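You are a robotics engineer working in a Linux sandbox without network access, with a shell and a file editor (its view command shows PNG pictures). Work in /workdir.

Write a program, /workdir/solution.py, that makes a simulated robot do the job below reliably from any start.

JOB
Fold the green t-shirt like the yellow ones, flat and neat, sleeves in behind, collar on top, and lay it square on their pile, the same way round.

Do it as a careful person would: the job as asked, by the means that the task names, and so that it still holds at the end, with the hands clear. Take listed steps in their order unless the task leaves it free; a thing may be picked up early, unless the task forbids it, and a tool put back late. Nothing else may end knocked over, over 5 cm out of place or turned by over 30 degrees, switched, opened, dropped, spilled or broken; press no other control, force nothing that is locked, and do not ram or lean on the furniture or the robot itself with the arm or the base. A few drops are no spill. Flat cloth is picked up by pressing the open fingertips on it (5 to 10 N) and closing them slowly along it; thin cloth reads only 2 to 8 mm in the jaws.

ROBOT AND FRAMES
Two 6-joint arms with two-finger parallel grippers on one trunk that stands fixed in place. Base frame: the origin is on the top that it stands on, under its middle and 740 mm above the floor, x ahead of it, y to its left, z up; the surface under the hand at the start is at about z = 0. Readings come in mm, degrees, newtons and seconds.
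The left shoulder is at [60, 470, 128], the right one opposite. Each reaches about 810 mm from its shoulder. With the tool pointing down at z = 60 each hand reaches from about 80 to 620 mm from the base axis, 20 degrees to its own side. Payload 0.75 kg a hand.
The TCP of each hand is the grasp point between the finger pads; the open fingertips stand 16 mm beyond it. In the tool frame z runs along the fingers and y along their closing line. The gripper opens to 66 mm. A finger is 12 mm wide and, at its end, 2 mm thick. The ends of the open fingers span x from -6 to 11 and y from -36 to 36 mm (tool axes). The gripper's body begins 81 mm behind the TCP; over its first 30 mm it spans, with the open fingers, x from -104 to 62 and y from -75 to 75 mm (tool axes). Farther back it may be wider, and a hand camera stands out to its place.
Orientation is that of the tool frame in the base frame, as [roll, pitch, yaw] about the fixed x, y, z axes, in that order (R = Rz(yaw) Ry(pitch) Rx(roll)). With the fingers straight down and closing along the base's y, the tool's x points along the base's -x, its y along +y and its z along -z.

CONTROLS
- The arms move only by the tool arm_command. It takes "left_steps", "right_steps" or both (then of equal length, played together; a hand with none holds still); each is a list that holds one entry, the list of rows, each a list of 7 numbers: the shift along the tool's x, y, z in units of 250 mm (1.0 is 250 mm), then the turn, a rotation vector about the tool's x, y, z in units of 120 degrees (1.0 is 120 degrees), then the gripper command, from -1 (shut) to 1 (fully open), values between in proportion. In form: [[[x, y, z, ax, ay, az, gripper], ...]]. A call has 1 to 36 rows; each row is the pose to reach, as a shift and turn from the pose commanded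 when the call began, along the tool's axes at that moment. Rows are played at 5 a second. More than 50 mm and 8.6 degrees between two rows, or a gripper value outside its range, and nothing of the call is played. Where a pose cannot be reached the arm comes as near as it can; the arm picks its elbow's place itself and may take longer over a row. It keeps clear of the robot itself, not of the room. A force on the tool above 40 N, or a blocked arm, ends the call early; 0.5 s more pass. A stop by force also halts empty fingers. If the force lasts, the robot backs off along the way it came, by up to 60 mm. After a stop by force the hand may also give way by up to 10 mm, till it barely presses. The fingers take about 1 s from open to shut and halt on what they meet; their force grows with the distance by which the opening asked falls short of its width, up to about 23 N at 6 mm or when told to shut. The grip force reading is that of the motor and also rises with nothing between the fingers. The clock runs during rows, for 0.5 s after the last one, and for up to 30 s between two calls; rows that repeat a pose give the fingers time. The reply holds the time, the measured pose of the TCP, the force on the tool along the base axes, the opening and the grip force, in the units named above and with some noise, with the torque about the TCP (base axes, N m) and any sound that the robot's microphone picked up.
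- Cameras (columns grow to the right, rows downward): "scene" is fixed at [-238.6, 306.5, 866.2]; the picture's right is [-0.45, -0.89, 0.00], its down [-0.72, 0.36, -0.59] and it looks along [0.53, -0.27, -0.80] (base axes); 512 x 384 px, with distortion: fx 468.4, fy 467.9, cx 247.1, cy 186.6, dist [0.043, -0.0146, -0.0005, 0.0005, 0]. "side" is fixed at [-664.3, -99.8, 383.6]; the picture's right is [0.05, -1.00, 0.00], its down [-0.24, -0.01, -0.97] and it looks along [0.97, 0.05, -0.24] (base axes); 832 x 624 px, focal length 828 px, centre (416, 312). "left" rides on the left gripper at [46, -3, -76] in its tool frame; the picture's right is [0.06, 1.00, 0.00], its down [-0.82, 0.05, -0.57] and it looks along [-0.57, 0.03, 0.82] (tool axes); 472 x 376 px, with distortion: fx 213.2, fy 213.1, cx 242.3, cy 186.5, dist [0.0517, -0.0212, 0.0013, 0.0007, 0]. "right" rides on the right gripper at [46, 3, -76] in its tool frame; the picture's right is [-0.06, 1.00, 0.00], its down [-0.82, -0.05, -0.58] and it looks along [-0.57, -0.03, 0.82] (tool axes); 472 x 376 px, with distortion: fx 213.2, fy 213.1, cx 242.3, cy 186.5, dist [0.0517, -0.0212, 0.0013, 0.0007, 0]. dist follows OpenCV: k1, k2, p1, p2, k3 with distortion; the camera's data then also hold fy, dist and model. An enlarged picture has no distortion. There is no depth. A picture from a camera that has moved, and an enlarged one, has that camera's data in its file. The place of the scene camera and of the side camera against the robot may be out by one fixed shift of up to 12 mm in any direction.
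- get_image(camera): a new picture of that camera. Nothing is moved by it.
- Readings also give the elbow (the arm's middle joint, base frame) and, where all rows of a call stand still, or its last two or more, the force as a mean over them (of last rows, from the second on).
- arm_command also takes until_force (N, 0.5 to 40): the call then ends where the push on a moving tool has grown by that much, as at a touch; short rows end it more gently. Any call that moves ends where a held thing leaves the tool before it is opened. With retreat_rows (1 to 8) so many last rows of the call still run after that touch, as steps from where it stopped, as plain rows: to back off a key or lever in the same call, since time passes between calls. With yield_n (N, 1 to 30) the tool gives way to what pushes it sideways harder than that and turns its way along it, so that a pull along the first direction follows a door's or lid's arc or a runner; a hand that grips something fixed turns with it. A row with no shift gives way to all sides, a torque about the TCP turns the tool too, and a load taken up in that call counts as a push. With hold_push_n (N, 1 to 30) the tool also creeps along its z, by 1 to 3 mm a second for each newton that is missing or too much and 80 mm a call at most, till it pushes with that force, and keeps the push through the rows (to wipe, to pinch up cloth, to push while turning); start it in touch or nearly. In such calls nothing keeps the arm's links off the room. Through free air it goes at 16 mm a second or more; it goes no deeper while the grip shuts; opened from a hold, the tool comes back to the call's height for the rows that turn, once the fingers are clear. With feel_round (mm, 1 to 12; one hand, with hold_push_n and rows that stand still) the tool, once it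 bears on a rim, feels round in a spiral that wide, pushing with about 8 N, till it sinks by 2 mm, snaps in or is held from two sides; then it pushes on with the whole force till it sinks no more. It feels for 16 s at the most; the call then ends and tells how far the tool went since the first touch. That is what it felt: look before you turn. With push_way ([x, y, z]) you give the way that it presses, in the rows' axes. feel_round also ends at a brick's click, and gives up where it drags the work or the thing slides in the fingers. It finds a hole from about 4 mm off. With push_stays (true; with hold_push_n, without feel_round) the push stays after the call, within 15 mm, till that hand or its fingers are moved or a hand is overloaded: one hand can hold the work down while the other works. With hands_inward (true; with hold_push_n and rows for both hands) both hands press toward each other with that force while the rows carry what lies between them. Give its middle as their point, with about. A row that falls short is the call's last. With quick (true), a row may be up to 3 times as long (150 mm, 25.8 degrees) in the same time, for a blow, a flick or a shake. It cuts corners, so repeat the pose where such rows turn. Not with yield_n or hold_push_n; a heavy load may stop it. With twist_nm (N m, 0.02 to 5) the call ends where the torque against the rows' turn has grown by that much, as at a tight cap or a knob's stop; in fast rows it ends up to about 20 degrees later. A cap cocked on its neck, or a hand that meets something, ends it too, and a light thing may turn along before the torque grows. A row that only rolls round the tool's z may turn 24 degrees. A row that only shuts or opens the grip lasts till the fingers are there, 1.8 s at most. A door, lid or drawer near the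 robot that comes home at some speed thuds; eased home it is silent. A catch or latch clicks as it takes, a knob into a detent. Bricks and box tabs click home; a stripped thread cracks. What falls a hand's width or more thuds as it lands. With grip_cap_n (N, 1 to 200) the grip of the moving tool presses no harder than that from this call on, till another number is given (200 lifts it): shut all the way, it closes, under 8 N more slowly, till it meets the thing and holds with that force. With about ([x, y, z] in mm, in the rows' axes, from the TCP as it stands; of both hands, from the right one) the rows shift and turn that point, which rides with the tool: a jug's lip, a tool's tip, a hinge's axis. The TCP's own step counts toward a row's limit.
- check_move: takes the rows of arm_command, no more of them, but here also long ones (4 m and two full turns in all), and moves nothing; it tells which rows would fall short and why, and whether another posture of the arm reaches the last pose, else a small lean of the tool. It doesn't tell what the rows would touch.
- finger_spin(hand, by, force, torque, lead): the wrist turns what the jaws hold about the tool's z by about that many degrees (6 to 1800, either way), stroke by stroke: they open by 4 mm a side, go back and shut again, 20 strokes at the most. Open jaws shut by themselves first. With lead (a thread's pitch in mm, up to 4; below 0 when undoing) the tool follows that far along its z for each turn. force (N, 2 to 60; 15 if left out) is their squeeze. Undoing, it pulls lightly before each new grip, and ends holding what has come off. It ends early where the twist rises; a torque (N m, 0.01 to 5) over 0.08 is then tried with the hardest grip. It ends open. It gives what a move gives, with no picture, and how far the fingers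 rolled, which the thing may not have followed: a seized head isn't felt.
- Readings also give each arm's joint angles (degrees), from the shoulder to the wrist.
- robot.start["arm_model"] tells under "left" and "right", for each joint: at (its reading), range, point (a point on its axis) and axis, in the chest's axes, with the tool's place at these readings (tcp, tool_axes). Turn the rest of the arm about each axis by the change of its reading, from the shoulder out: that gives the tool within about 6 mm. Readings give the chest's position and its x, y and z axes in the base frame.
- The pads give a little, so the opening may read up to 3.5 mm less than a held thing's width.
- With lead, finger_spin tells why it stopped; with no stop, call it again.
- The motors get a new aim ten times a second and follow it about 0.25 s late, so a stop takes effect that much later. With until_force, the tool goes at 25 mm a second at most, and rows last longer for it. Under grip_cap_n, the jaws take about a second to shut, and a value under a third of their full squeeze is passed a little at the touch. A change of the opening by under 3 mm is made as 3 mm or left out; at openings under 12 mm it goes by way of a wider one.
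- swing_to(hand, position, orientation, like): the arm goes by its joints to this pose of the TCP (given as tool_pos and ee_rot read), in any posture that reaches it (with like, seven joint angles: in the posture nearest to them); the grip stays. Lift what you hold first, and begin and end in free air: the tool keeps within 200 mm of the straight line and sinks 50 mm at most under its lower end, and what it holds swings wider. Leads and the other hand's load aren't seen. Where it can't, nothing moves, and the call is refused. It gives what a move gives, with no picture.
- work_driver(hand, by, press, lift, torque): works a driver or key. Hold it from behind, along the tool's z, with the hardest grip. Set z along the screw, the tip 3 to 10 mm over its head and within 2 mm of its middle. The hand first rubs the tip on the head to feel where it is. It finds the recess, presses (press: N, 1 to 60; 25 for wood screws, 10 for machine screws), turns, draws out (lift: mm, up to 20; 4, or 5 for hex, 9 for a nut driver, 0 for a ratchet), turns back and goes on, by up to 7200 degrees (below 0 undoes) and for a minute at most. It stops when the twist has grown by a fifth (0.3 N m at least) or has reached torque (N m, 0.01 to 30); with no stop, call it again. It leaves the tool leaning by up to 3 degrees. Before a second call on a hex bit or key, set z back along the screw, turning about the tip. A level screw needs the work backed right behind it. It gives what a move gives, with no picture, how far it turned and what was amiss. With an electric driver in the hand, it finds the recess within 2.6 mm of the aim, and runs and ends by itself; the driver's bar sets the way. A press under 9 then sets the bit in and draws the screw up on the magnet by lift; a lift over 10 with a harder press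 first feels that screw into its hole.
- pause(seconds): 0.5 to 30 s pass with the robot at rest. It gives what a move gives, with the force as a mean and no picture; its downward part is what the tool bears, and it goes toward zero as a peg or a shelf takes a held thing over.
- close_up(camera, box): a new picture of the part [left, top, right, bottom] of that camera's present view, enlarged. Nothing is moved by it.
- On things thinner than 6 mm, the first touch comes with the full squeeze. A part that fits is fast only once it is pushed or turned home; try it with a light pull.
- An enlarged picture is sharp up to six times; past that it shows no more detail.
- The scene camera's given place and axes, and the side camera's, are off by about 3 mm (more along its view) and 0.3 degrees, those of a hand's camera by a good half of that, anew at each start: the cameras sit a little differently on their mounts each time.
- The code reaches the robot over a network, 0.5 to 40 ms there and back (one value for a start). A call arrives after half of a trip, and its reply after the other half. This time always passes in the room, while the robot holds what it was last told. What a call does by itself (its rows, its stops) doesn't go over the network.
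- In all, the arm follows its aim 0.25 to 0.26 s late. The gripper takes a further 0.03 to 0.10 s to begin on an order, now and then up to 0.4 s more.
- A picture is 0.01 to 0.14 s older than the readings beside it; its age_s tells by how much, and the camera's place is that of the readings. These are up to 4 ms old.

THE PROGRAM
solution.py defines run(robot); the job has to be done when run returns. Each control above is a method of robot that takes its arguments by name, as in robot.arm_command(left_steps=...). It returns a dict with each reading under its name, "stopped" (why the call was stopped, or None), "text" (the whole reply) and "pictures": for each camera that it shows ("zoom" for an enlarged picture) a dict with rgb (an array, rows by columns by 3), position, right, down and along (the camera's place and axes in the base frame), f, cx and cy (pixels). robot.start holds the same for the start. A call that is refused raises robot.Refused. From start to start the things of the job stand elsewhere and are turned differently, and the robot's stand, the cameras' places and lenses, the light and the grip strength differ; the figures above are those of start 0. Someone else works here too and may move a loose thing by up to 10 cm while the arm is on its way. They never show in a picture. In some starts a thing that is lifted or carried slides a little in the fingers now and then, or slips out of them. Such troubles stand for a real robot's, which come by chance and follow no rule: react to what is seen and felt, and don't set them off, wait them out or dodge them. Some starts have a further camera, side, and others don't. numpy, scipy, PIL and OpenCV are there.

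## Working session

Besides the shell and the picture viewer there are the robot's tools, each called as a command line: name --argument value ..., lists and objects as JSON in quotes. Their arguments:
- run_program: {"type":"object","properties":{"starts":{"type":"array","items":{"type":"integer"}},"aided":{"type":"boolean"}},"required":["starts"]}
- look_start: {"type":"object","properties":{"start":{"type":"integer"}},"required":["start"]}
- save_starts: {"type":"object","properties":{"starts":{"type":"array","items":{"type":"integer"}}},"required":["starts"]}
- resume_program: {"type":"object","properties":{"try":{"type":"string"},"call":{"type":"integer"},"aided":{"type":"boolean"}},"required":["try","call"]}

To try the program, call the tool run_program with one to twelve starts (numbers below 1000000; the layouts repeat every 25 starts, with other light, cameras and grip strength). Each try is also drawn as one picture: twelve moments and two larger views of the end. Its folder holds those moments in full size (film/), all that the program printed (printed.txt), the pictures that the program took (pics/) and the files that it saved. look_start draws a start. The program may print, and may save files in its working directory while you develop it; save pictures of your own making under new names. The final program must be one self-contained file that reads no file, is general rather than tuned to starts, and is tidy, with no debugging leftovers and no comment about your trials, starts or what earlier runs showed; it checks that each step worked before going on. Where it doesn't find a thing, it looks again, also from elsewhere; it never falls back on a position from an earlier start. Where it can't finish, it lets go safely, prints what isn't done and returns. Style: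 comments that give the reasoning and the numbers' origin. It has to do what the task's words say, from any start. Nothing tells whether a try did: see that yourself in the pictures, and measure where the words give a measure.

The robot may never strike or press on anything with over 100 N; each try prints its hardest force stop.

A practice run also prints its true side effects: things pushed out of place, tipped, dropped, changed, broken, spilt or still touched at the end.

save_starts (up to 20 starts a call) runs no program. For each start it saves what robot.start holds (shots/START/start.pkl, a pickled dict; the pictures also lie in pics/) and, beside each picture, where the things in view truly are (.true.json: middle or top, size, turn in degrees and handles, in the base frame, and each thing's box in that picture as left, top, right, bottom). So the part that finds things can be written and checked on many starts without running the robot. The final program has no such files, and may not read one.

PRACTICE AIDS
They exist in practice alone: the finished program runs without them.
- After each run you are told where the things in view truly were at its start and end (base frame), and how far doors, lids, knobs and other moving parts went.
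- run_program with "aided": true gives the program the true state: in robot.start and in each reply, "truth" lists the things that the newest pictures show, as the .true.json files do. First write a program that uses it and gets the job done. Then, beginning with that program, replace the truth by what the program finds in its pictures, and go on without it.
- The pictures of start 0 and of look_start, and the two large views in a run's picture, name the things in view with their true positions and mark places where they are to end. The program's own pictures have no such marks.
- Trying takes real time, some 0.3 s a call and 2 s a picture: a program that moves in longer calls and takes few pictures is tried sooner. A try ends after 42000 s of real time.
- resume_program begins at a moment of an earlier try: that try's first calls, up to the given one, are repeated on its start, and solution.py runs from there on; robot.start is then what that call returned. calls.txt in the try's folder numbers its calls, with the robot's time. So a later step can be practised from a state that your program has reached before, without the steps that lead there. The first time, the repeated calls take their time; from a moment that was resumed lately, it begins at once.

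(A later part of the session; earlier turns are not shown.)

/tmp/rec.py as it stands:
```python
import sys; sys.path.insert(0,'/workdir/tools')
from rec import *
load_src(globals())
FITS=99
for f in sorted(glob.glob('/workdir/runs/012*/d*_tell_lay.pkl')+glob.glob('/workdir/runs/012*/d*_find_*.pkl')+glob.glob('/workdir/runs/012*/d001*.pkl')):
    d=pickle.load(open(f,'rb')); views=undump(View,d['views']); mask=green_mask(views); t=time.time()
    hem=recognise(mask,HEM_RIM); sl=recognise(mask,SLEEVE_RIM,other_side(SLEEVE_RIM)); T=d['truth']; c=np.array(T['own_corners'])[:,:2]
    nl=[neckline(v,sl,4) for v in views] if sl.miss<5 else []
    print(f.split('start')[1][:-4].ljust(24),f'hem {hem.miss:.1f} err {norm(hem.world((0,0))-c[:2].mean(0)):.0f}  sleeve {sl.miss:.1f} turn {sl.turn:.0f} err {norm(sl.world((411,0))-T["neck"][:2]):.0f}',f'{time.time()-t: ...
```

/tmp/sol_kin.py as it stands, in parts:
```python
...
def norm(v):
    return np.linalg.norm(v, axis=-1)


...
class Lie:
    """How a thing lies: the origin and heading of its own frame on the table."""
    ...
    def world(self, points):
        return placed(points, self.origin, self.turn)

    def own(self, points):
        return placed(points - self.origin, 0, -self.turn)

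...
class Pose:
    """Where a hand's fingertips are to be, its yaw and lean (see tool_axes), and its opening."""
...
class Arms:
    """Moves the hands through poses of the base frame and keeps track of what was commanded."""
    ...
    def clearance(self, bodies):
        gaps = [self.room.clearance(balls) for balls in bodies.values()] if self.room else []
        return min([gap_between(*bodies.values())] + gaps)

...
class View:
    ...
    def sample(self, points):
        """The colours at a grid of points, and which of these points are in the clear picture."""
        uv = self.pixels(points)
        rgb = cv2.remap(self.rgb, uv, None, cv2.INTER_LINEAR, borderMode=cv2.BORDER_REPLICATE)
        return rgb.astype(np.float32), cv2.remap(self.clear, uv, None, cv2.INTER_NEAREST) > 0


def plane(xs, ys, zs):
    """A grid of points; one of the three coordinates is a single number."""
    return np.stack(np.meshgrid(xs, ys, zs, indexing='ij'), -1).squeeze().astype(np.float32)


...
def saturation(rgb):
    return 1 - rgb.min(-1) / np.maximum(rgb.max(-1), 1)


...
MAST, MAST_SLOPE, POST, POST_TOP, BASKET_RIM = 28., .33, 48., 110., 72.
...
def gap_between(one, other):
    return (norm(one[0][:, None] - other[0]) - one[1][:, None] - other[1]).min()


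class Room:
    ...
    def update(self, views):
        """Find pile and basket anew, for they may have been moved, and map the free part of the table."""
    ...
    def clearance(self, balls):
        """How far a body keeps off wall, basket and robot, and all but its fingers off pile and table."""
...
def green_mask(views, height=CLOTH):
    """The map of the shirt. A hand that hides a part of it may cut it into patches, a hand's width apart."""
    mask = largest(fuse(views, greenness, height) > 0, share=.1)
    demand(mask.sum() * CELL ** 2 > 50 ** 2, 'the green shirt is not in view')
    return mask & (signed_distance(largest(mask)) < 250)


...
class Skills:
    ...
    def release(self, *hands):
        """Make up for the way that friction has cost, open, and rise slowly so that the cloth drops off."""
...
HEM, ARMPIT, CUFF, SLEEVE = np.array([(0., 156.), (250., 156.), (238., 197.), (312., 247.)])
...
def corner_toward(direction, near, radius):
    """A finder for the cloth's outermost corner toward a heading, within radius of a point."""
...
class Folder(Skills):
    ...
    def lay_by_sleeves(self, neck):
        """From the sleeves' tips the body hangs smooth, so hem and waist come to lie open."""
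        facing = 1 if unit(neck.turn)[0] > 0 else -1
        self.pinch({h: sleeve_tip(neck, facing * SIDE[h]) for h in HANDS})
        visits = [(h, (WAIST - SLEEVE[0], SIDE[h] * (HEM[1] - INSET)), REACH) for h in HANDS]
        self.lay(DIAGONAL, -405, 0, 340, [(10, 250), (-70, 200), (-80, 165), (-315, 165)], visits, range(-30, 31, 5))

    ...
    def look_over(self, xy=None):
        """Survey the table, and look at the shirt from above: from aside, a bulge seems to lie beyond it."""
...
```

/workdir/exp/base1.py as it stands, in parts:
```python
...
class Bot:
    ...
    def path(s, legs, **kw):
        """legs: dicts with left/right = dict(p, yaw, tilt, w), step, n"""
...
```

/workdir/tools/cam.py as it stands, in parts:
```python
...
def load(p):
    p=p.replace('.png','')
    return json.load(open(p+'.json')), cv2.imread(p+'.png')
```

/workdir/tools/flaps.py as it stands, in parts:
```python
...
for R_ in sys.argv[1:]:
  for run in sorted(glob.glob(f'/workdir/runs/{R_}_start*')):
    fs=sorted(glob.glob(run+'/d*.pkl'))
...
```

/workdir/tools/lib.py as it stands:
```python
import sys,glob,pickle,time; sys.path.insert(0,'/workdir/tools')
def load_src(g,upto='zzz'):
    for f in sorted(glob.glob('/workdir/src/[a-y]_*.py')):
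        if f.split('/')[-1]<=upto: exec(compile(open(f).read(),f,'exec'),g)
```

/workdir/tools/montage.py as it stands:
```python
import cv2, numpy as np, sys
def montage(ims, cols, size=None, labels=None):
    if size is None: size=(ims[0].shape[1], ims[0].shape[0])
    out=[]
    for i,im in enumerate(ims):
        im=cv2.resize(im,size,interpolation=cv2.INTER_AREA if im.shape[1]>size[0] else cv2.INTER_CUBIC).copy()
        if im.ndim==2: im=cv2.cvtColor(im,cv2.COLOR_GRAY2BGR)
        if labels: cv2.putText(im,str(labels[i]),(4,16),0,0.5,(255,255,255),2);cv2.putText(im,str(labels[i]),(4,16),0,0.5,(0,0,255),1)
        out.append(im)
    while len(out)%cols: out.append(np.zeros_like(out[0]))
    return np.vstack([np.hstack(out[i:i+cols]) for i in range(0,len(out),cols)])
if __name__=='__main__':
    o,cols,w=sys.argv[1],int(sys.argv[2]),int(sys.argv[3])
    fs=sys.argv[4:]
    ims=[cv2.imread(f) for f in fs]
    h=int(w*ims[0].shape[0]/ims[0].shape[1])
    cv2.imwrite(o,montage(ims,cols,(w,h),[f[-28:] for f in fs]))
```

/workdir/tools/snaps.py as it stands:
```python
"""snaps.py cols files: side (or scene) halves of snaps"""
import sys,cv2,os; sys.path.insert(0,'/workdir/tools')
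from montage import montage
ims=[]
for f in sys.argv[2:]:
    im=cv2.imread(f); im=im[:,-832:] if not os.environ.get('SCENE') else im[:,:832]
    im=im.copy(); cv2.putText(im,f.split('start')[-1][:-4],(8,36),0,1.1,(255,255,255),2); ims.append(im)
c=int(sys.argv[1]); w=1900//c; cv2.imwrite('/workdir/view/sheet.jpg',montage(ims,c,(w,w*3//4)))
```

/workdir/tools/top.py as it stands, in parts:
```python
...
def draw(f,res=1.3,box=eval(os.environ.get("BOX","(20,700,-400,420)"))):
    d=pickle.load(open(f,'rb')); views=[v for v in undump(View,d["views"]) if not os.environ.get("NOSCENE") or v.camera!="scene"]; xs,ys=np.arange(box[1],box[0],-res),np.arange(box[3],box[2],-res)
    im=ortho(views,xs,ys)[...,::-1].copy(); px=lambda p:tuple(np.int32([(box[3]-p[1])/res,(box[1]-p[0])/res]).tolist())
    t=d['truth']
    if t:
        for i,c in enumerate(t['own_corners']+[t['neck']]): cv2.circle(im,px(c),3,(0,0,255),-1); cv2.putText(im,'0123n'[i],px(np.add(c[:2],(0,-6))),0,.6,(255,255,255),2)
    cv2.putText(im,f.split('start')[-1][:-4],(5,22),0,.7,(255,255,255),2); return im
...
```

View /workdir/view/sheet.jpg

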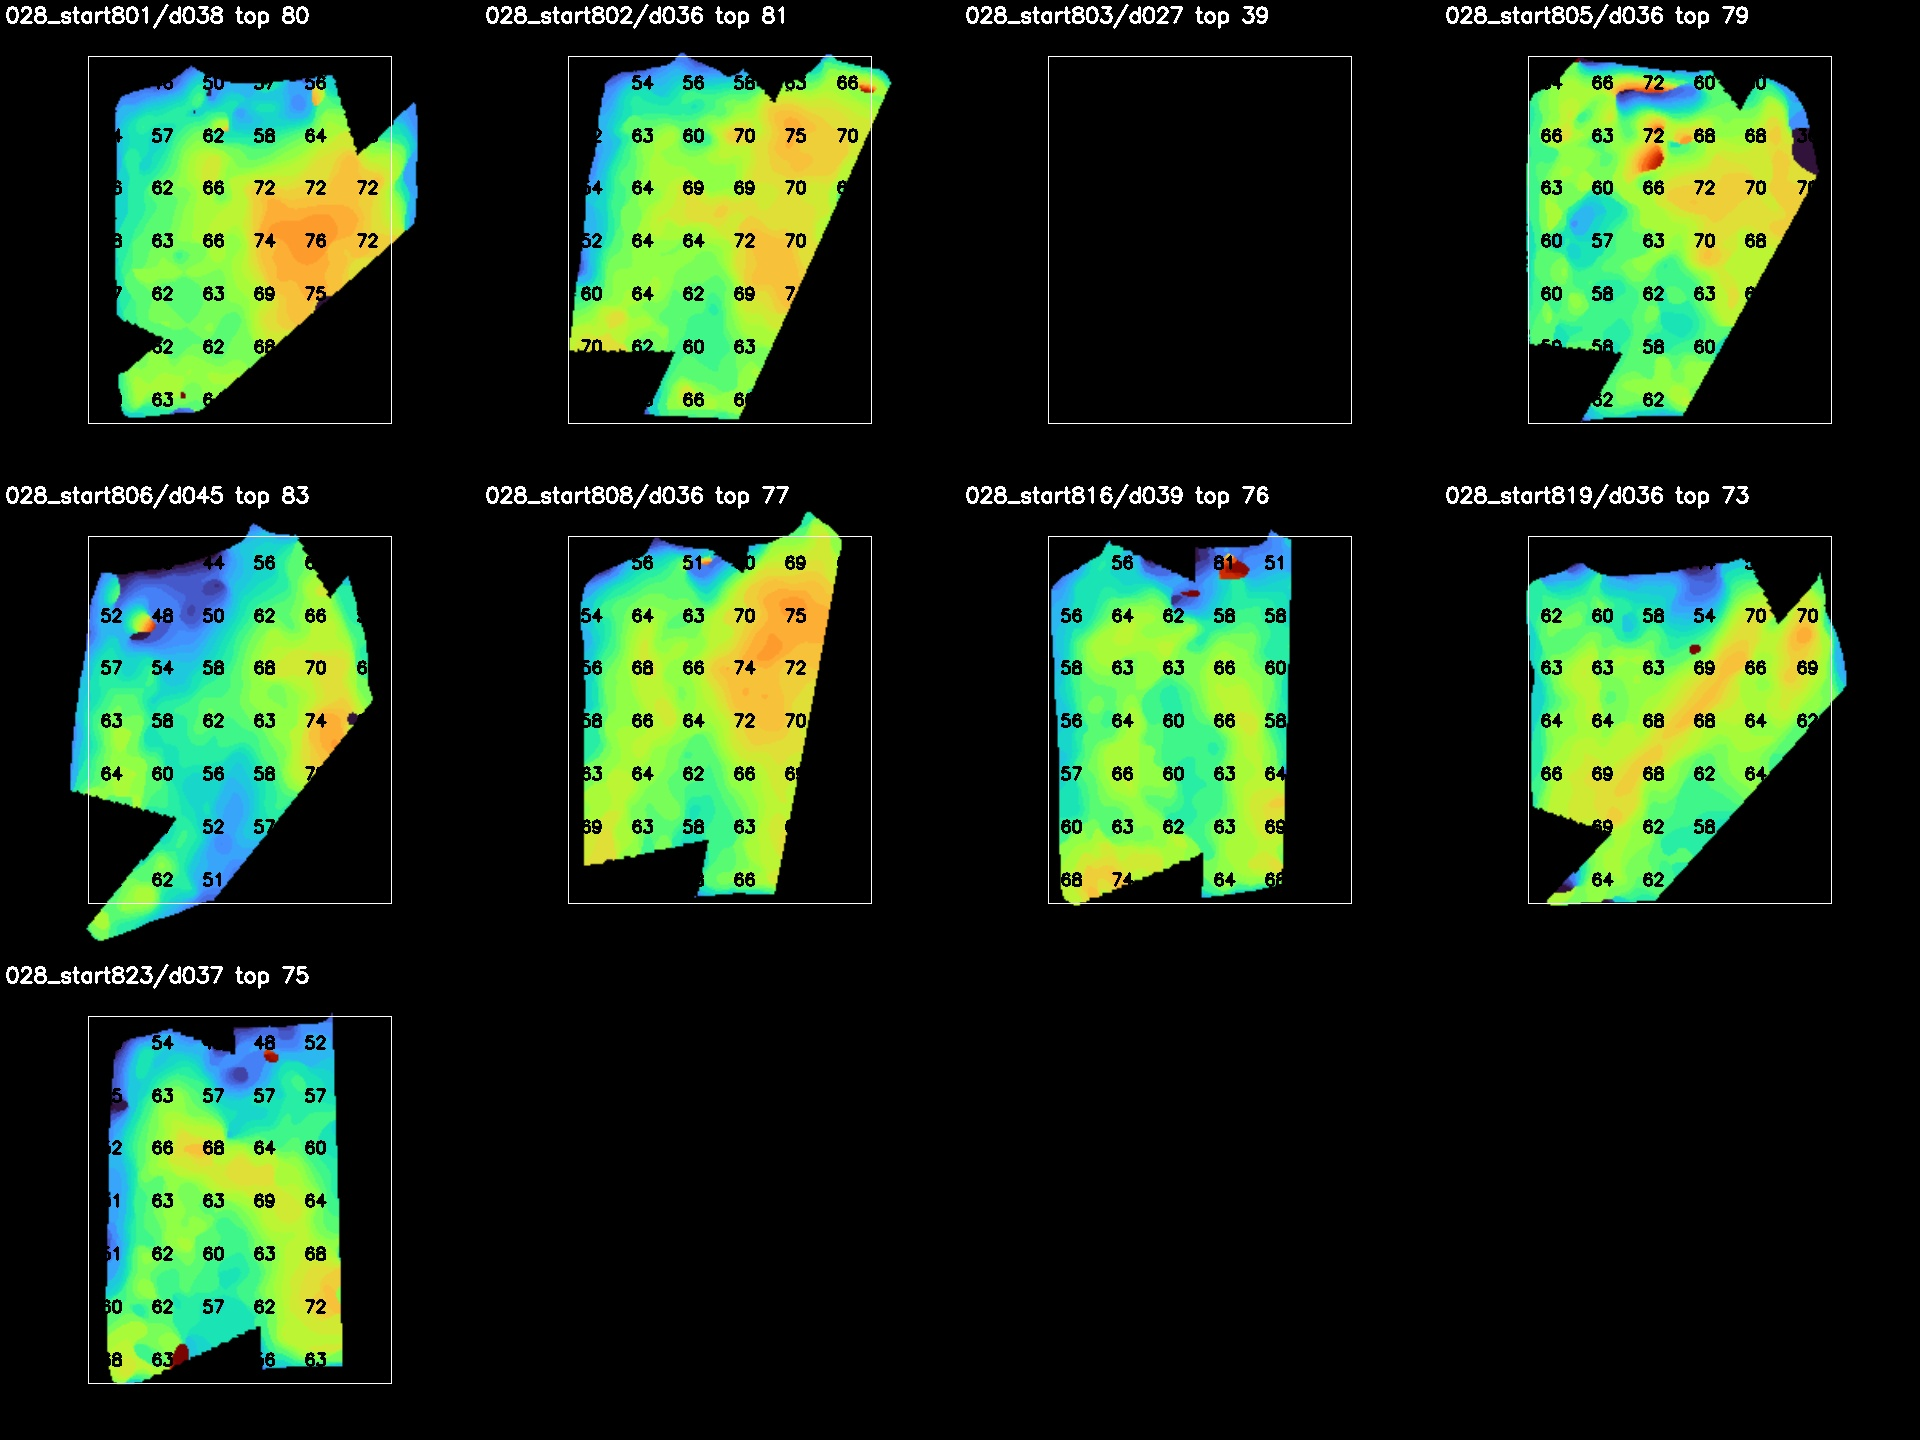

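```bash
cd /workdir; python3 tools/off5.py runs/028_start8{01,02,05,08,16,19,23,24}/d*flaws.pkl 2>&1 | cut -c1-220; for d in runs/028_*; do grep -E "ROOM" $d/log.txt | tail -1 | sed "s/^ */${d: -3} /"; done; ls runs/028_start806/state*; awk '/> take_fold_line/{f=1} f{print} /> flaws/{if(f)exit}' runs/028_start806/log.txt | cut -c1-250 | tail -32; cat tools/rec.py | head -40
```

```text
028_start801/d038_flaws.pkl top 80.0 []
    box [-112. -113.] [120.  82.] near/far -105 117 right/left -107 80 middle -17 fill 0.87 collar 1.5 3 yellow None
028_start802/d036_flaws.pkl top 81.0 []
    box [-119. -110.] [120.  98.] near/far -112 119 right/left -108 90 middle -22 fill 0.86 collar 1.5 -1 yellow None
028_start805/d036_flaws.pkl top 79.0 []
    box [-116. -105.] [117.  99.] near/far -111 121 right/left -98 98 middle 9 fill 0.87 collar 2.8 1 yellow None
028_start808/d036_flaws.pkl top 77.0 []
    box [-116. -102.] [132.  92.] near/far -111 124 right/left -93 88 middle -7 fill 0.85 collar 1.1 9 yellow None
028_start816/d039_flaws.pkl top 76.0 []
    box [-122. -110.] [120.  98.] near/far -113 121 right/left -108 93 middle 1 fill 0.87 collar 2.1 2 yellow None
028_start819/d036_flaws.pkl top 73.0 ['its collar does not show in the middle']
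    box [-118. -113.] [109.  99.] near/far -113 108 right/left -109 96 middle 17 fill 0.89 collar 1.6 5 yellow None
028_start823/d037_flaws.pkl top 75.0 []
    box [-116. -112.] [120.  87.] near/far -109 120 right/left -110 86 middle -9 fill 0.90 collar 2.2 2 yellow None
028_start824/d036_flaws.pkl top 80.0 ['its edges are off those of the pile']
    box [-114. -119.] [124.  92.] near/far -106 126 right/left -117 90 middle -4 fill 0.89 collar 2.6 2 yellow None
801 ROOM Pile([ 128. -243.],27.6,True top42) basket [495. 419.] [128.0, -239.0, 31.0] -63.0
802 ROOM Pile([ 188. -239.],-10.2,True top42) basket [488. 340.] [184.0, -238.0, 31.0] -99.0
803 ROOM Pile([  72. -237.],-10.7,True top42) basket [410. 448.] [60.0, -239.0, 31.0] -103.0
805 ROOM Pile([  76. -230.],22.1,True top42) basket [453. 396.] [78.0, -233.0, 31.0] -68.0
806 ROOM Pile([ 114. -212.],24.6,True top42) basket [490. 426.] [111.0, -215.0, 31.0] -67.0
807 ROOM Pile([ 110. -257.],-12.5,True top42) basket [439. 442.] [105.0, -251.0, 31.0] -107.0
808 ROOM Pile([ 145. -178.],-8.1,True top42) basket [494. 419.] [144.0, -177.0, 31.0] -99.0
812 ROOM Pile([ 174. -201.],-15.1,True top42) basket [483. 426.] [179.0, -202.0, 31.0] -105.0
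816 ROOM Pile([ 133. -235.],-17.9,True top42) basket [488. 341.] [134.0, -237.0, 31.0] -109.0
819 ROOM Pile([ 208. -243.],3.1,True top42) basket [466. 408.] [217.0, -245.0, 31.0] -87.0
823 ROOM Pile([ 107. -225.],-17.0,True top42) basket [395. 394.] [106.0, -224.0, 31.0] -107.0
824 ROOM Pile([ 226. -157.],21.3,True top42) basket [490. 418.] [224.0, -158.0, 31.0] -69.0
runs/028_start806/state042_take_far_corners.pkl
runs/028_start806/state106_lay_by_sleeves.pkl
runs/028_start806/state133_fold_in_half.pkl
runs/028_start806/state161_check_half.pkl
runs/028_start806/state161_fold_onto_pile.pkl
runs/028_start806/state208_recover.pkl
runs/028_start806/state210_flaws.pkl
runs/028_start806/state230_lay_by_sleeves.pkl
runs/028_start806/state230_recover.pkl
runs/028_start806/state249_take_far_corners.pkl
        SNAP 40 fold_onto_pile corners [[179, -201, 234], [201, -178, 79], [117, -170, 46], [97, -230, 191]] neck [226, -239, 216] open 0.11 top 320.0 pile [111.0, -215.0, 31.0] -67.0
        POSES {left:P([ 183. -208.  294.],y47,l[  8. -44.]),right:P([  50. -298.  296.],y44,l[ 7. 13.])} TIPS [ 174. -208.  293.] [  49. -295.  294.]
      > over_pile ({left:62.5,right:-98.5},(-55,-92,215),{left:[-3. -2. -1.],right:[-3. -2. -2.]}) t=246 real=5289
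      < over_pile {left:[ 195. -235.  258.],right:[  68. -334.  259.]}
      > over_pile ({left:62.5,right:-98.5},(-85,-147,168),{left:[-3. -2. -1.],right:[-3. -2. -2.]}) t=246 real=5289
      < over_pile {left:[ 204. -264.  211.],right:[  94. -382.  212.]}
      > guide ({left:[ 195. -235.  258.],right:[  68. -334.  259.]},{left:[ 204. -264.  211.],right:[  94. -382.  212.]}) t=246 real=5289
        #201 t=248.4 rows 6 real 100 l [ 183. -253.  212.] w 5.7 g 20.1 Fz 3 r [ 109. -387.  230.] w 6.5 g 24.4 Fz 4 
        SNAP 41 fold_onto_pile corners [[198, -256, 150], [208, -211, 65], [117, -173, 50], [124, -302, 109]] neck [252, -294, 135] open 0.18 top 238.0 pile [111.0, -215.0, 31.0] -67.0
        POSES {left:P([ 204. -264.  211.],y60,l[ 12. -59.]),right:P([  94. -382.  212.],y57,l[0. 0.])} TIPS [ 195. -265.  208.] [  96. -380.  214.]
      > over_pile ({left:62.5,right:-98.5},(-65,-107,155),{left:[-1. -1. -2.],right:[-1. -1.  2.]}) t=248 real=5393
      < over_pile {left:[ 197. -245.  199.],right:[  73. -348.  195.]}
      > over_pile ({left:62.5,right:-98.5},(-30,-50,115),{left:[-1. -1. -2.],right:[-1. -1.  2.]}) t=248 real=5393
      < over_pile {left:[ 184. -212.  159.],right:[  47. -297.  155.]}
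      > over_pile ({left:62.5,right:-98.5},(10,8,73),{left:[-1. -1. -2.],right:[-1. -1.  2.]}) t=248 real=5393
      < over_pile {left:[ 168. -176.  117.],right:[  23. -245.  113.]}
      > over_pile ({left:62.5,right:-98.5},(72,78,24),{left:[-1. -1. -2.],right:[-1. -1.  2.]}) t=248 real=5393
      < over_pile {left:[ 142. -119.   68.],right:[  -7. -181.   64.]}
      > guide ({left:[ 197. -245.  199.],right:[  73. -348.  195.]},{left:[ 184. -212.  159.],right:[  47. -297.  155.]},{left:[ 168. -176.  117.],right:[  23. -245.  113.]},{left:[ 142. -119.   68.],right:[  -7. -181.   64.]}) t=248 real=5393
        #204 t=252.3 rows 15 real 380 l [ 133. -110.   63.] w 6.1 g 21.2 Fz 1 r [  -0. -172.   78.] w 6.5 g 24.5 Fz 1 
        SNAP 42 fold_onto_pile corners [[173, -172, 43], [207, -205, 43], [119, -169, 43], [105, -239, 55]] neck [219, -179, 41] open 0.28 top 81.0 pile [111.0, -215.0, 31.0] -67.0
        POSES {left:P([ 142. -119.   68.],y35,l[  6. -45.]),right:P([  -7. -181.   64.],y32,l[ 31. -33.])} TIPS [ 143. -120.   55.] [   1. -185.   62.]
      > release (left,right) t=252 real=5778
        SNAP 43 release corners [[173, -172, 43], [207, -205, 43], [119, -169, 43], [105, -239, 55]] neck [219, -179, 41] open 0.28 top 81.0 pile [111.0, -215.0, 31.0] -67.0
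        POSES {left:P([ 142. -119.   68.],y35,l[  6. -45.]),right:P([  -7. -181.   64.],y32,l[ 31. -33.])} TIPS [ 143. -120.   55.] [   1. -185.   62.]
        SETBACK the way of a hand is not free
  > recover (the way of a hand is not free) t=252 real=5784
    > release (left,right) t=252 real=5784
      SNAP 44 release corners [[173, -172, 43], [207, -205, 43], [119, -169, 43], [105, -239, 55]] neck [219, -179, 41] open 0.29 top 81.0 pile [111.0, -215.0, 31.0] -67.0
      POSES {left:P([ 142. -119.   68.],y35,l[  6. -45.]),right:P([  -7. -181.   64.],y32,l[ 31. -33.])} TIPS [ 143. -120.   55.] [   1. -185.   62.]
      SETBACK the way of a hand is not free
  > flaws () t=252 real=5789
import sys; sys.path.insert(0,'/workdir/tools')
from lib import *
def undump(View,ds):
    out=[]
    for d in ds:
        v=View.__new__(View); v.__dict__.update(d); out.append(v)
    return out
class FakeRobot:
    start={'pictures':{'scene':0,'left':0,'right':0,'side':0}}
class FakeArms:
    robot=FakeRobot()
```

```bash
cd /workdir; cat > tools/dbg1.py <<'EOF'
import sys; sys.path.insert(0,'/workdir/tools')
from rec import *
load_src(globals())
np.set_printoptions(precision=0,suppress=True,linewidth=200)
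def restore(path,robot=None):
    s = pickle.load(open(path, 'rb')); make = lambda cls, d: (lambda o: (vars(o).update(d), o)[1])(cls.__new__(cls))
    room = make(Room, {**s['room'], 'pile': make(Pile, s['room']['pile'])})
    arms = make(Arms, dict(robot=robot, reading=s['reading'], offsets=s['offsets'], room=room, commanded=s['commanded'], pose={h: Pose(**p) for h, p in s['pose'].items()}))
    return make(Folder, dict(robot=robot, arms=arms, errors=s['errors'], room=room, views=[make(View, v) for v in s['views']])), s
if __name__=='__main__':
    F,s=restore('runs/028_start806/state208_recover.pkl'); A=F.arms
    cl=Arms.clearance
    def show(self,b):
        print('gap %.0f'%gap_between(*b.values()),[round(self.room.clearance(x)) for x in b.values()]); 
        m,r=b[L]; xy,z=m[:,:2],m[:,2]; print('   mast',np.hypot(xy[:, 0] + MAST_SLOPE * np.maximum(z - POST_TOP, 0), xy[:, 1]) - MAST-r,'post',np.maximum(norm(xy) - POST, z - POST_TOP)-r)
        return cl(self,b)
    Arms.clearance=show; Arms.play=lambda *a:print('played')
    try: F.release(L,R)
    except Setback as e: print(e)
EOF
python3 tools/dbg1.py
```

```text
gap 36 [28, 15]
   mast [123.  88. 122.  48. 131.  67. 111. 143.  74.  80. 105. 136. 173. 214.] post [103.  68. 101.  28.  93.  36.  86. 122.  33.  52.  90. 121. 152. 184.]
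gap 42 [25, 15]
   mast [119.  84. 122.  48. 131.  67. 112. 144.  75.  82. 109. 140. 178. 220.] post [ 99.  64.  97.  25.  89.  32.  83. 119.  31.  63.  99. 130. 160. 190.]
gap 42 [25, 15]
   mast [119.  84. 122.  48. 131.  67. 112. 144.  75.  82. 109. 140. 178. 220.] post [ 99.  64.  97.  25.  89.  32.  83. 119.  31.  63.  99. 130. 160. 190.]
gap 48 [23, 7]
   mast [112.  80. 120.  50. 130.  66. 114. 147.  78.  87. 116. 149. 188. 231.] post [ 92.  59.  91.  23.  84.  33.  80. 118.  44.  76. 112. 141. 171. 200.]
gap 54 [22, -1]
   mast [106.  79. 118.  54. 131.  66. 116. 150.  82.  93. 124. 158. 199. 243.] post [ 85.  53.  85.  22.  80.  47.  79. 117.  57.  90. 124. 153. 181. 210.]
gap 60 [22, -9]
   mast [103.  79. 117.  58. 131.  66. 120. 154.  86.  99. 132. 168. 209. 254.] post [ 79.  49.  79.  22.  81.  60.  78. 117.  71. 103. 136. 164. 191. 219.]
the way of a hand is not free
```

```bash
cd /workdir; cat > tools/sleeves.py <<'EOF'
"""sleeves.py RUN...: the sleeve finder against the true tips"""
import sys; sys.path.insert(0,'/workdir/tools')
from dbg1 import *
from top import ortho
from montage import montage
ims=[]
for R_ in sys.argv[1:]:
  for run in sorted(glob.glob(f'/workdir/runs/{R_}_start*')):
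    looks=[pickle.load(open(f,'rb')) for f in sorted(glob.glob(run+'/d*look_over.pkl'))]
    for f in sorted(glob.glob(run+'/state*lay_by_sleeves.pkl')):
        F,s=restore(f); neck=Lie(*s['args'][0][1:3]); t=min(looks,key=lambda d:abs(d['t']-s['t']))['truth']; mask=green_mask(F.views)
        c=neck.own(np.array(t['own_corners'])[:,:2]); line=run[-3:]
        gr=plane(np.arange(470,100,-1.9),np.arange(320,-320,-1.9),5); gr[...,:2]=neck.world(gr[...,:2]); tot=0;W=1e-30
        for v in F.views:
            rgb,seen=v.sample(gr); b=rgb.max(-1); seen&=~((b<110)&(saturation(rgb)<.3)); ray=gr-np.float32(v.pos); f2=(ray*ray).sum(-1); w=seen*np.float64(ray[...,2]**4/f2**3*1e5)**4; tot=tot+w[...,None]*rgb; W=W+w
        im=np.uint8(np.clip(tot/W[...,None]*1.5,0,255))[...,::-1].copy(); px=lambda p:(int((320-p[1])/1.9),int((470-p[0])/1.9))
        for i,p in enumerate(c): cv2.putText(im,str(i),px(p),0,.45,(255,255,255),1)
        for side in (1,-1):
            true=c[2:][np.argmax(side*c[2:,1])]; line+=f' | tip {true[0]:4.0f},{true[1]*side:4.0f}:'
            for th,col in ((45,(255,0,0)),(60,(255,255,0)),(75,(0,0,255))):
                try: p=neck.own(corner_toward(neck.turn+th*side,neck.world(SLEEVE*(1,side)),110)(mask)[0]); line+=f' {norm(p-true):4.0f}'; cv2.circle(im,px(p),3,col,-1)
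                except Setback: line+='    -'
        print(line); cv2.putText(im,run[-3:],(5,185),0,.7,(255,255,255),2); ims.append(im)
cv2.imwrite('/workdir/view/sheet.jpg',montage(ims,5,(380,220)))
EOF
python3 tools/sleeves.py 021 028
```

```text
700 | tip  308, 229:   40    4    6 | tip  345, 205:    9   10   12
702 | tip  308, 236:   34   12   12 | tip  341, 218:   16   16   16
703 | tip  318, 247:   22   21   21 | tip  363, 207:   16   17   18
704 | tip  315, 237:   14   13   12 | tip  351, 221:   21   21   20
707 | tip  350, 215:    8    8    8 | tip  314, 234:   10    9    8
707 | tip  323, 232:    7    7    7 | tip  328, 243:   17   17   17
709 | tip  397,  98:    -    -    - | tip  319, 237:   76    8    8
709 | tip  344, 221:   16   16   16 | tip  318, 243:   16   14   14
710 | tip  319, 236:   17   14   14 | tip  360, 207:   16   18   22
711 | tip  326, 234:   14   14   14 | tip  351, 227:   27   27   27
711 | tip  310,  76:  147  149  151 | tip  262, -47:    -    -    -
713 | tip  319, 227:    9   10   10 | tip  292, 238:    4    4    4
713 | tip  320, 237:   17   17   17 | tip  318, 239:    6    4    3
713 | tip  315,  85:  115  137  138 | tip  325, -63:  197  214  266
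713 | tip  314,  85:  115  138  138 | tip  324, -63:  196  221  268
716 | tip  315, 232:   28    8    8 | tip  344, 215:   22   22   22
716 | tip  306, 238:   26   10    9 | tip  320, 222:   17   16   16
720 | tip  324, 239:   23   18   18 | tip  355, 211:   25   26   27
801 | tip  310, 232:    7    6    6 | tip  350, 214:   19   19   20
802 | tip  316, 234:   12   10   10 | tip  343, 214:   16   16   17
803 | tip  315, 245:   30   22   21 | tip  343, 206:   13   14   14
803 | tip  309, 222:   35    7    6 | tip  273, 115:   57   55   38
803 | tip  454,  92:    -    -    - | tip  335, 240:   21   21   21
803 | tip  461,  84:    -    -    - | tip  328, 244:   25   23   24
803 | tip  452,  88:    -    -    - | tip  332, 242:   21   21   22
805 | tip  322, 237:   16   15   16 | tip  338, 233:   10    9   10
806 | tip  368, 176:   19   22   23 | tip  328, 239:   17   17   17
806 | tip  292,  60:  167  171  172 | tip  323, -56:    -    -    -
807 | tip  309, 223:    3    5    6 | tip  340, 224:   22   23   25
807 | tip  320, 237:   12   11   12 | tip  271, 194:   86   20   16
808 | tip  317, 224:    7    7    8 | tip  294, 221:    4    2    4
812 | tip  321, 235:   14   14   14 | tip  349, 234:   15   15   15
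816 | tip  315, 235:   10    9    8 | tip  342, 210:   12   13   14
823 | tip  321, 235:   13   12   12 | tip  346, 230:   21   21   22
824 | tip  328, 227:   16   17   19 | tip  321, 240:   21   20   19
```

View /workdir/view/sheet.jpg

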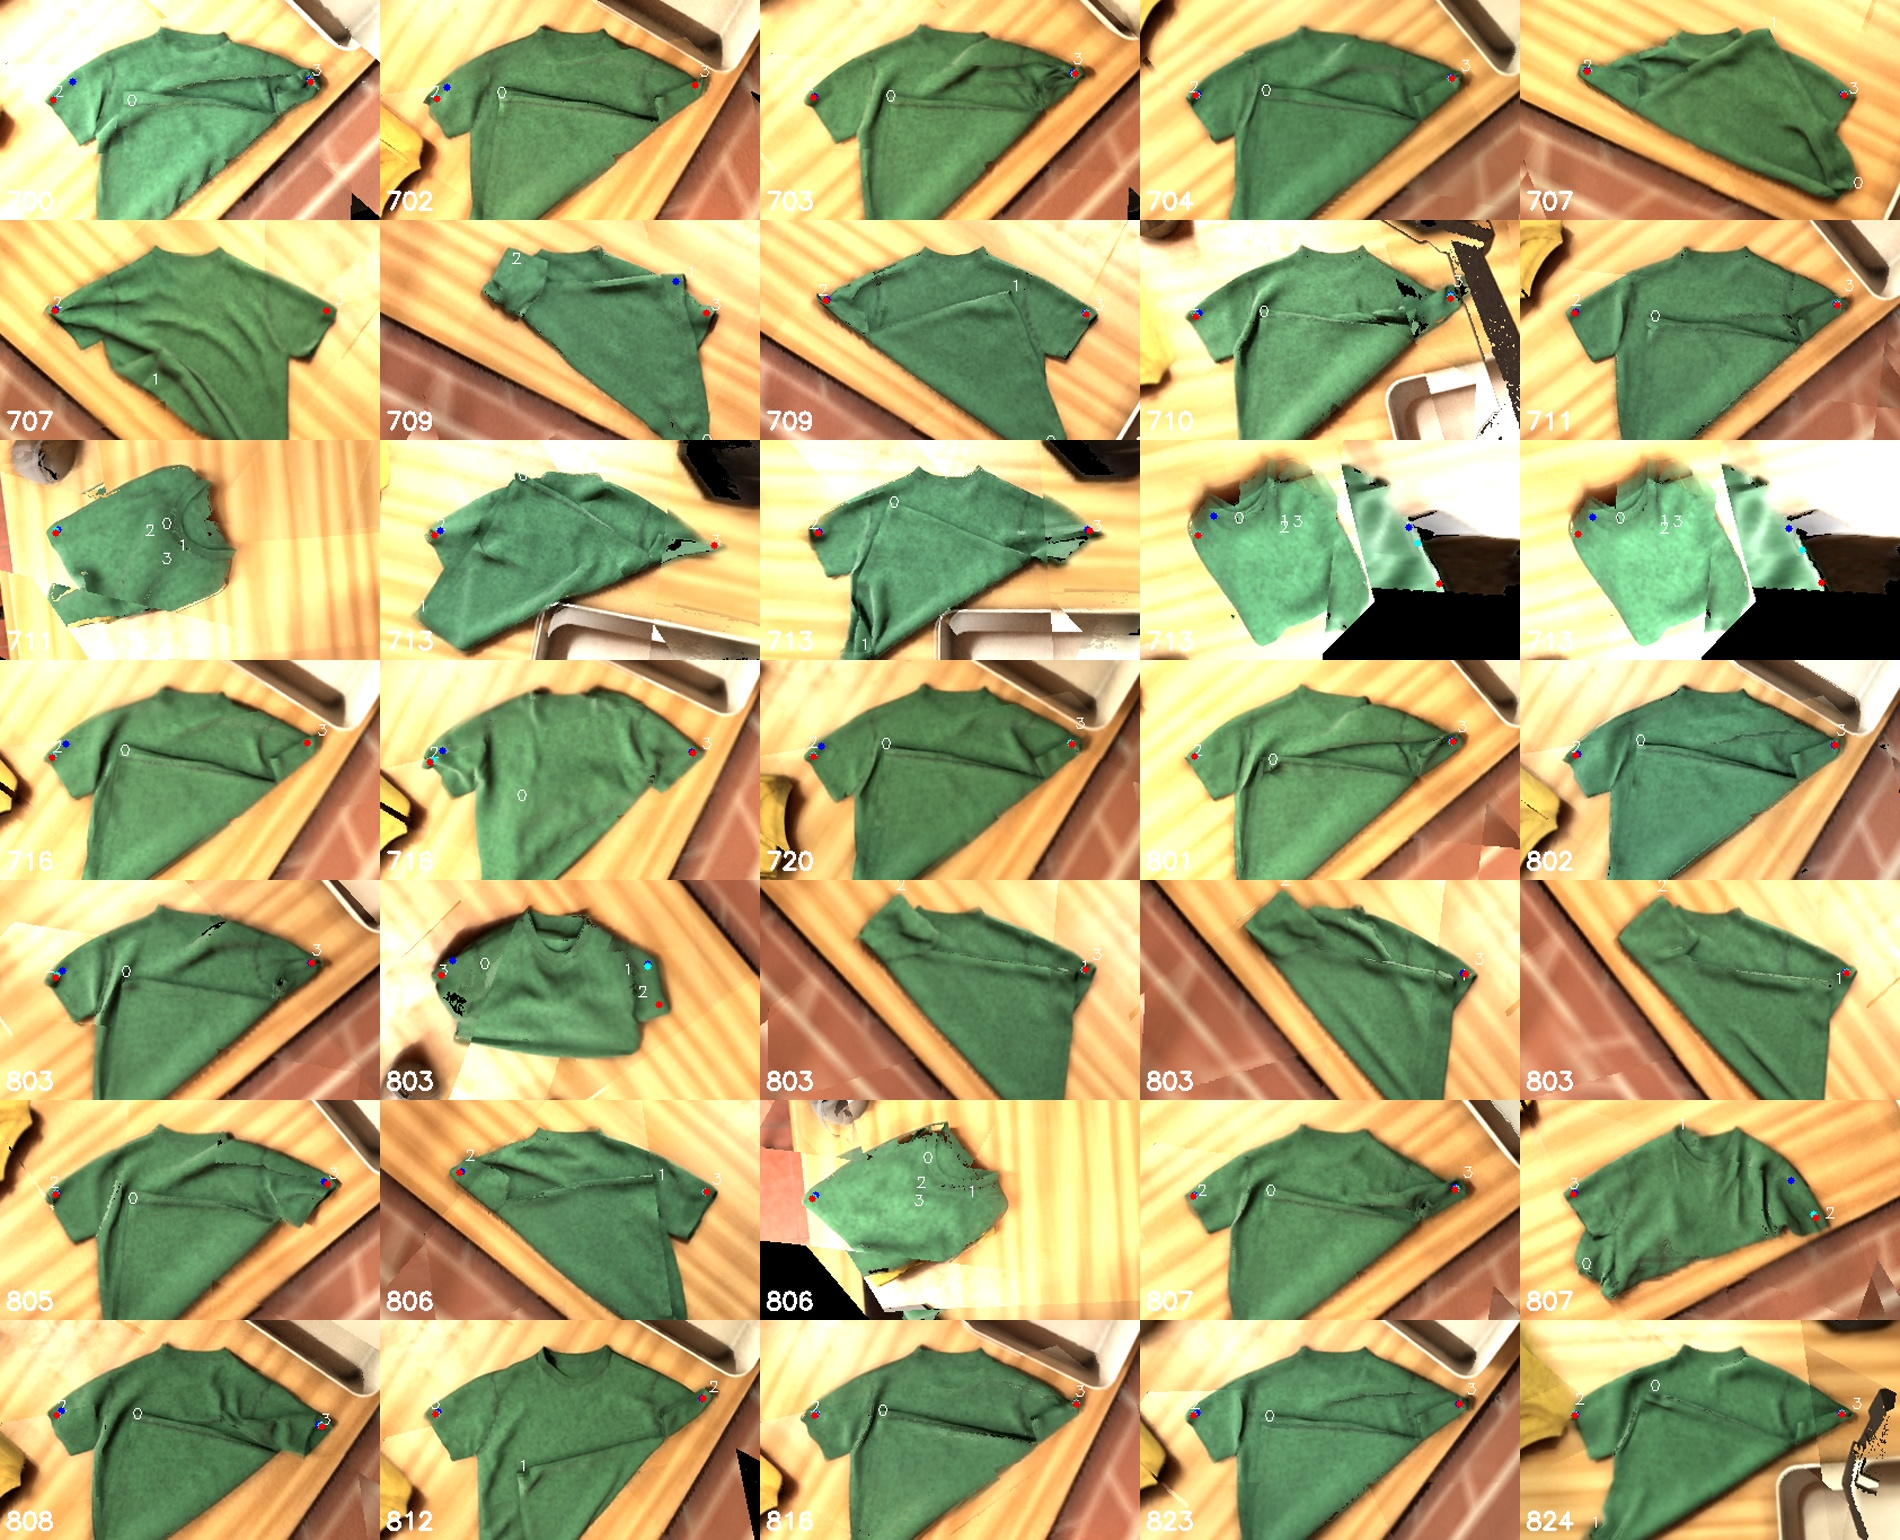

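```bash
cd /workdir; ls runs/028_start819/s*.jpg | tr '\n' ' ' | sed 's/runs.028_start819.//g'; awk '/> take_hold/{f=1} f{print} /> fold_in_half/{exit}' runs/028_start819/log.txt | grep -E "SNAP|> nip|> carry|> lay|recog|waist" | cut -c1-230; python3 tools/snaps.py 4 $(ls runs/028_start819/s0*.jpg | head -16)
```

```text
s003_nip.jpg s005_trail.jpg s006_trail.jpg s007_nip.jpg s009_take_far_corners.jpg s010_release.jpg s011_trail.jpg s012_trail.jpg s013_nip.jpg s015_carry.jpg s016_shake_out.jpg s017_release.jpg s019_nip.jpg s021_carry.jpg s022_fold_in_half.jpg s023_release.jpg s027_nip.jpg s030_carry.jpg s031_fold_onto_pile.jpg s032_fold_onto_pile.jpg s033_fold_onto_pile.jpg s034_fold_onto_pile.jpg s035_release.jpg s038_end.jpg             > nip ({left:P([106. 185.   0.],y-158,l[-0. -0.])},5.0) t=58 real=313
              SNAP 3 nip corners [[239, 185, 2], [209, 241, 2], [277, 271, 1], [98, 194, 1]] neck [179, 283, 2] open 0.22 top 64.0 pile [217.0, -245.0, 31.0] -87.0
                SNAP 5 trail corners [[324, -58, 348], [294, -37, 173], [198, -62, 129], [349, -80, 384]] neck [336, -28, 249] open 0.11 top 526.0 pile [217.0, -245.0, 31.0] -87.0
              SNAP 6 trail corners [[273, 384, 81], [264, 228, 1], [177, 144, 1], [308, 353, 93]] neck [260, 269, 2] open 0.2 top 263.0 pile [217.0, -245.0, 31.0] -87.0
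            > nip ({right:P([200. 127.   0.],y76,l[ 2. 10.])},5.0) t=79 real=1219
              SNAP 7 nip corners [[268, 380, 78], [265, 227, 2], [181, 136, 2], [304, 342, 89]] neck [260, 268, 2] open 0.19 top 261.0 pile [217.0, -245.0, 31.0] -87.0
            SNAP 9 take_far_corners corners [[270, 381, 2], [265, 227, 2], [182, 136, 1], [301, 341, 6]] neck [261, 268, 2] open 0.22 top 83.0 pile [217.0, -245.0, 31.0] -87.0
            SNAP 10 release corners [[271, 382, 2], [265, 227, 2], [183, 136, 1], [301, 344, 7]] neck [261, 268, 2] open 0.24 top 83.0 pile [217.0, -245.0, 31.0] -87.0
                SNAP 11 trail corners [[307, 77, 61], [295, 48, 199], [331, 66, 492], [395, 136, 125]] neck [414, 59, 362] open 0.12 top 528.0 pile [217.0, -245.0, 31.0] -87.0
              SNAP 12 trail corners [[212, 26, 2], [135, -83, 1], [34, -131, 222], [261, 34, 18]] neck [135, -113, 99] open 0.21 top 260.0 pile [217.0, -245.0, 31.0] -87.0
            > nip ({left:P([240.  32.   0.],y-143,l[-0. -0.])},5.0) t=105 real=2297
              SNAP 13 nip corners [[209, 29, 2], [135, -83, 1], [33, -133, 222], [253, 43, 19]] neck [137, -112, 101] open 0.2 top 259.0 pile [217.0, -245.0, 31.0] -87.0
        > lay (493.7,-405,0,340,((10,250),(-230,170),(-335,130)),((left,(-300,100),610.0),(right,(-300,-100),610.0)),range(-30, 31, 5)) t=111 real=2498
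          > carry ({left:[199. 363. 385.],right:[ 113. -123.  385.]}) t=111 real=2499
              SNAP 15 carry corners [[175, 250, 91], [151, -36, 72], [146, -114, 353], [215, 362, 389]] neck [198, 74, 383] open 0.19 top 400.0 pile [217.0, -245.0, 31.0] -87.0
            SNAP 16 shake_out corners [[302, 243, 13], [229, -62, 9], [500, -179, 1], [601, 288, 18]] neck [589, 5, 3] open 0.76 top 31.0 pile [217.0, -245.0, 31.0] -87.0
            SNAP 17 release corners [[366, 210, 12], [214, -65, 5], [499, -203, 1], [582, 94, 15]] neck [552, -132, 10] open 0.69 top 47.0 pile [217.0, -245.0, 31.0] -87.0
      = recognise 1 Lie([280.  76.],-28.5,m1.8)
      = waist_edge -1 [ 208. -149.]
      = waist_edge 1 [210. 147.]
```

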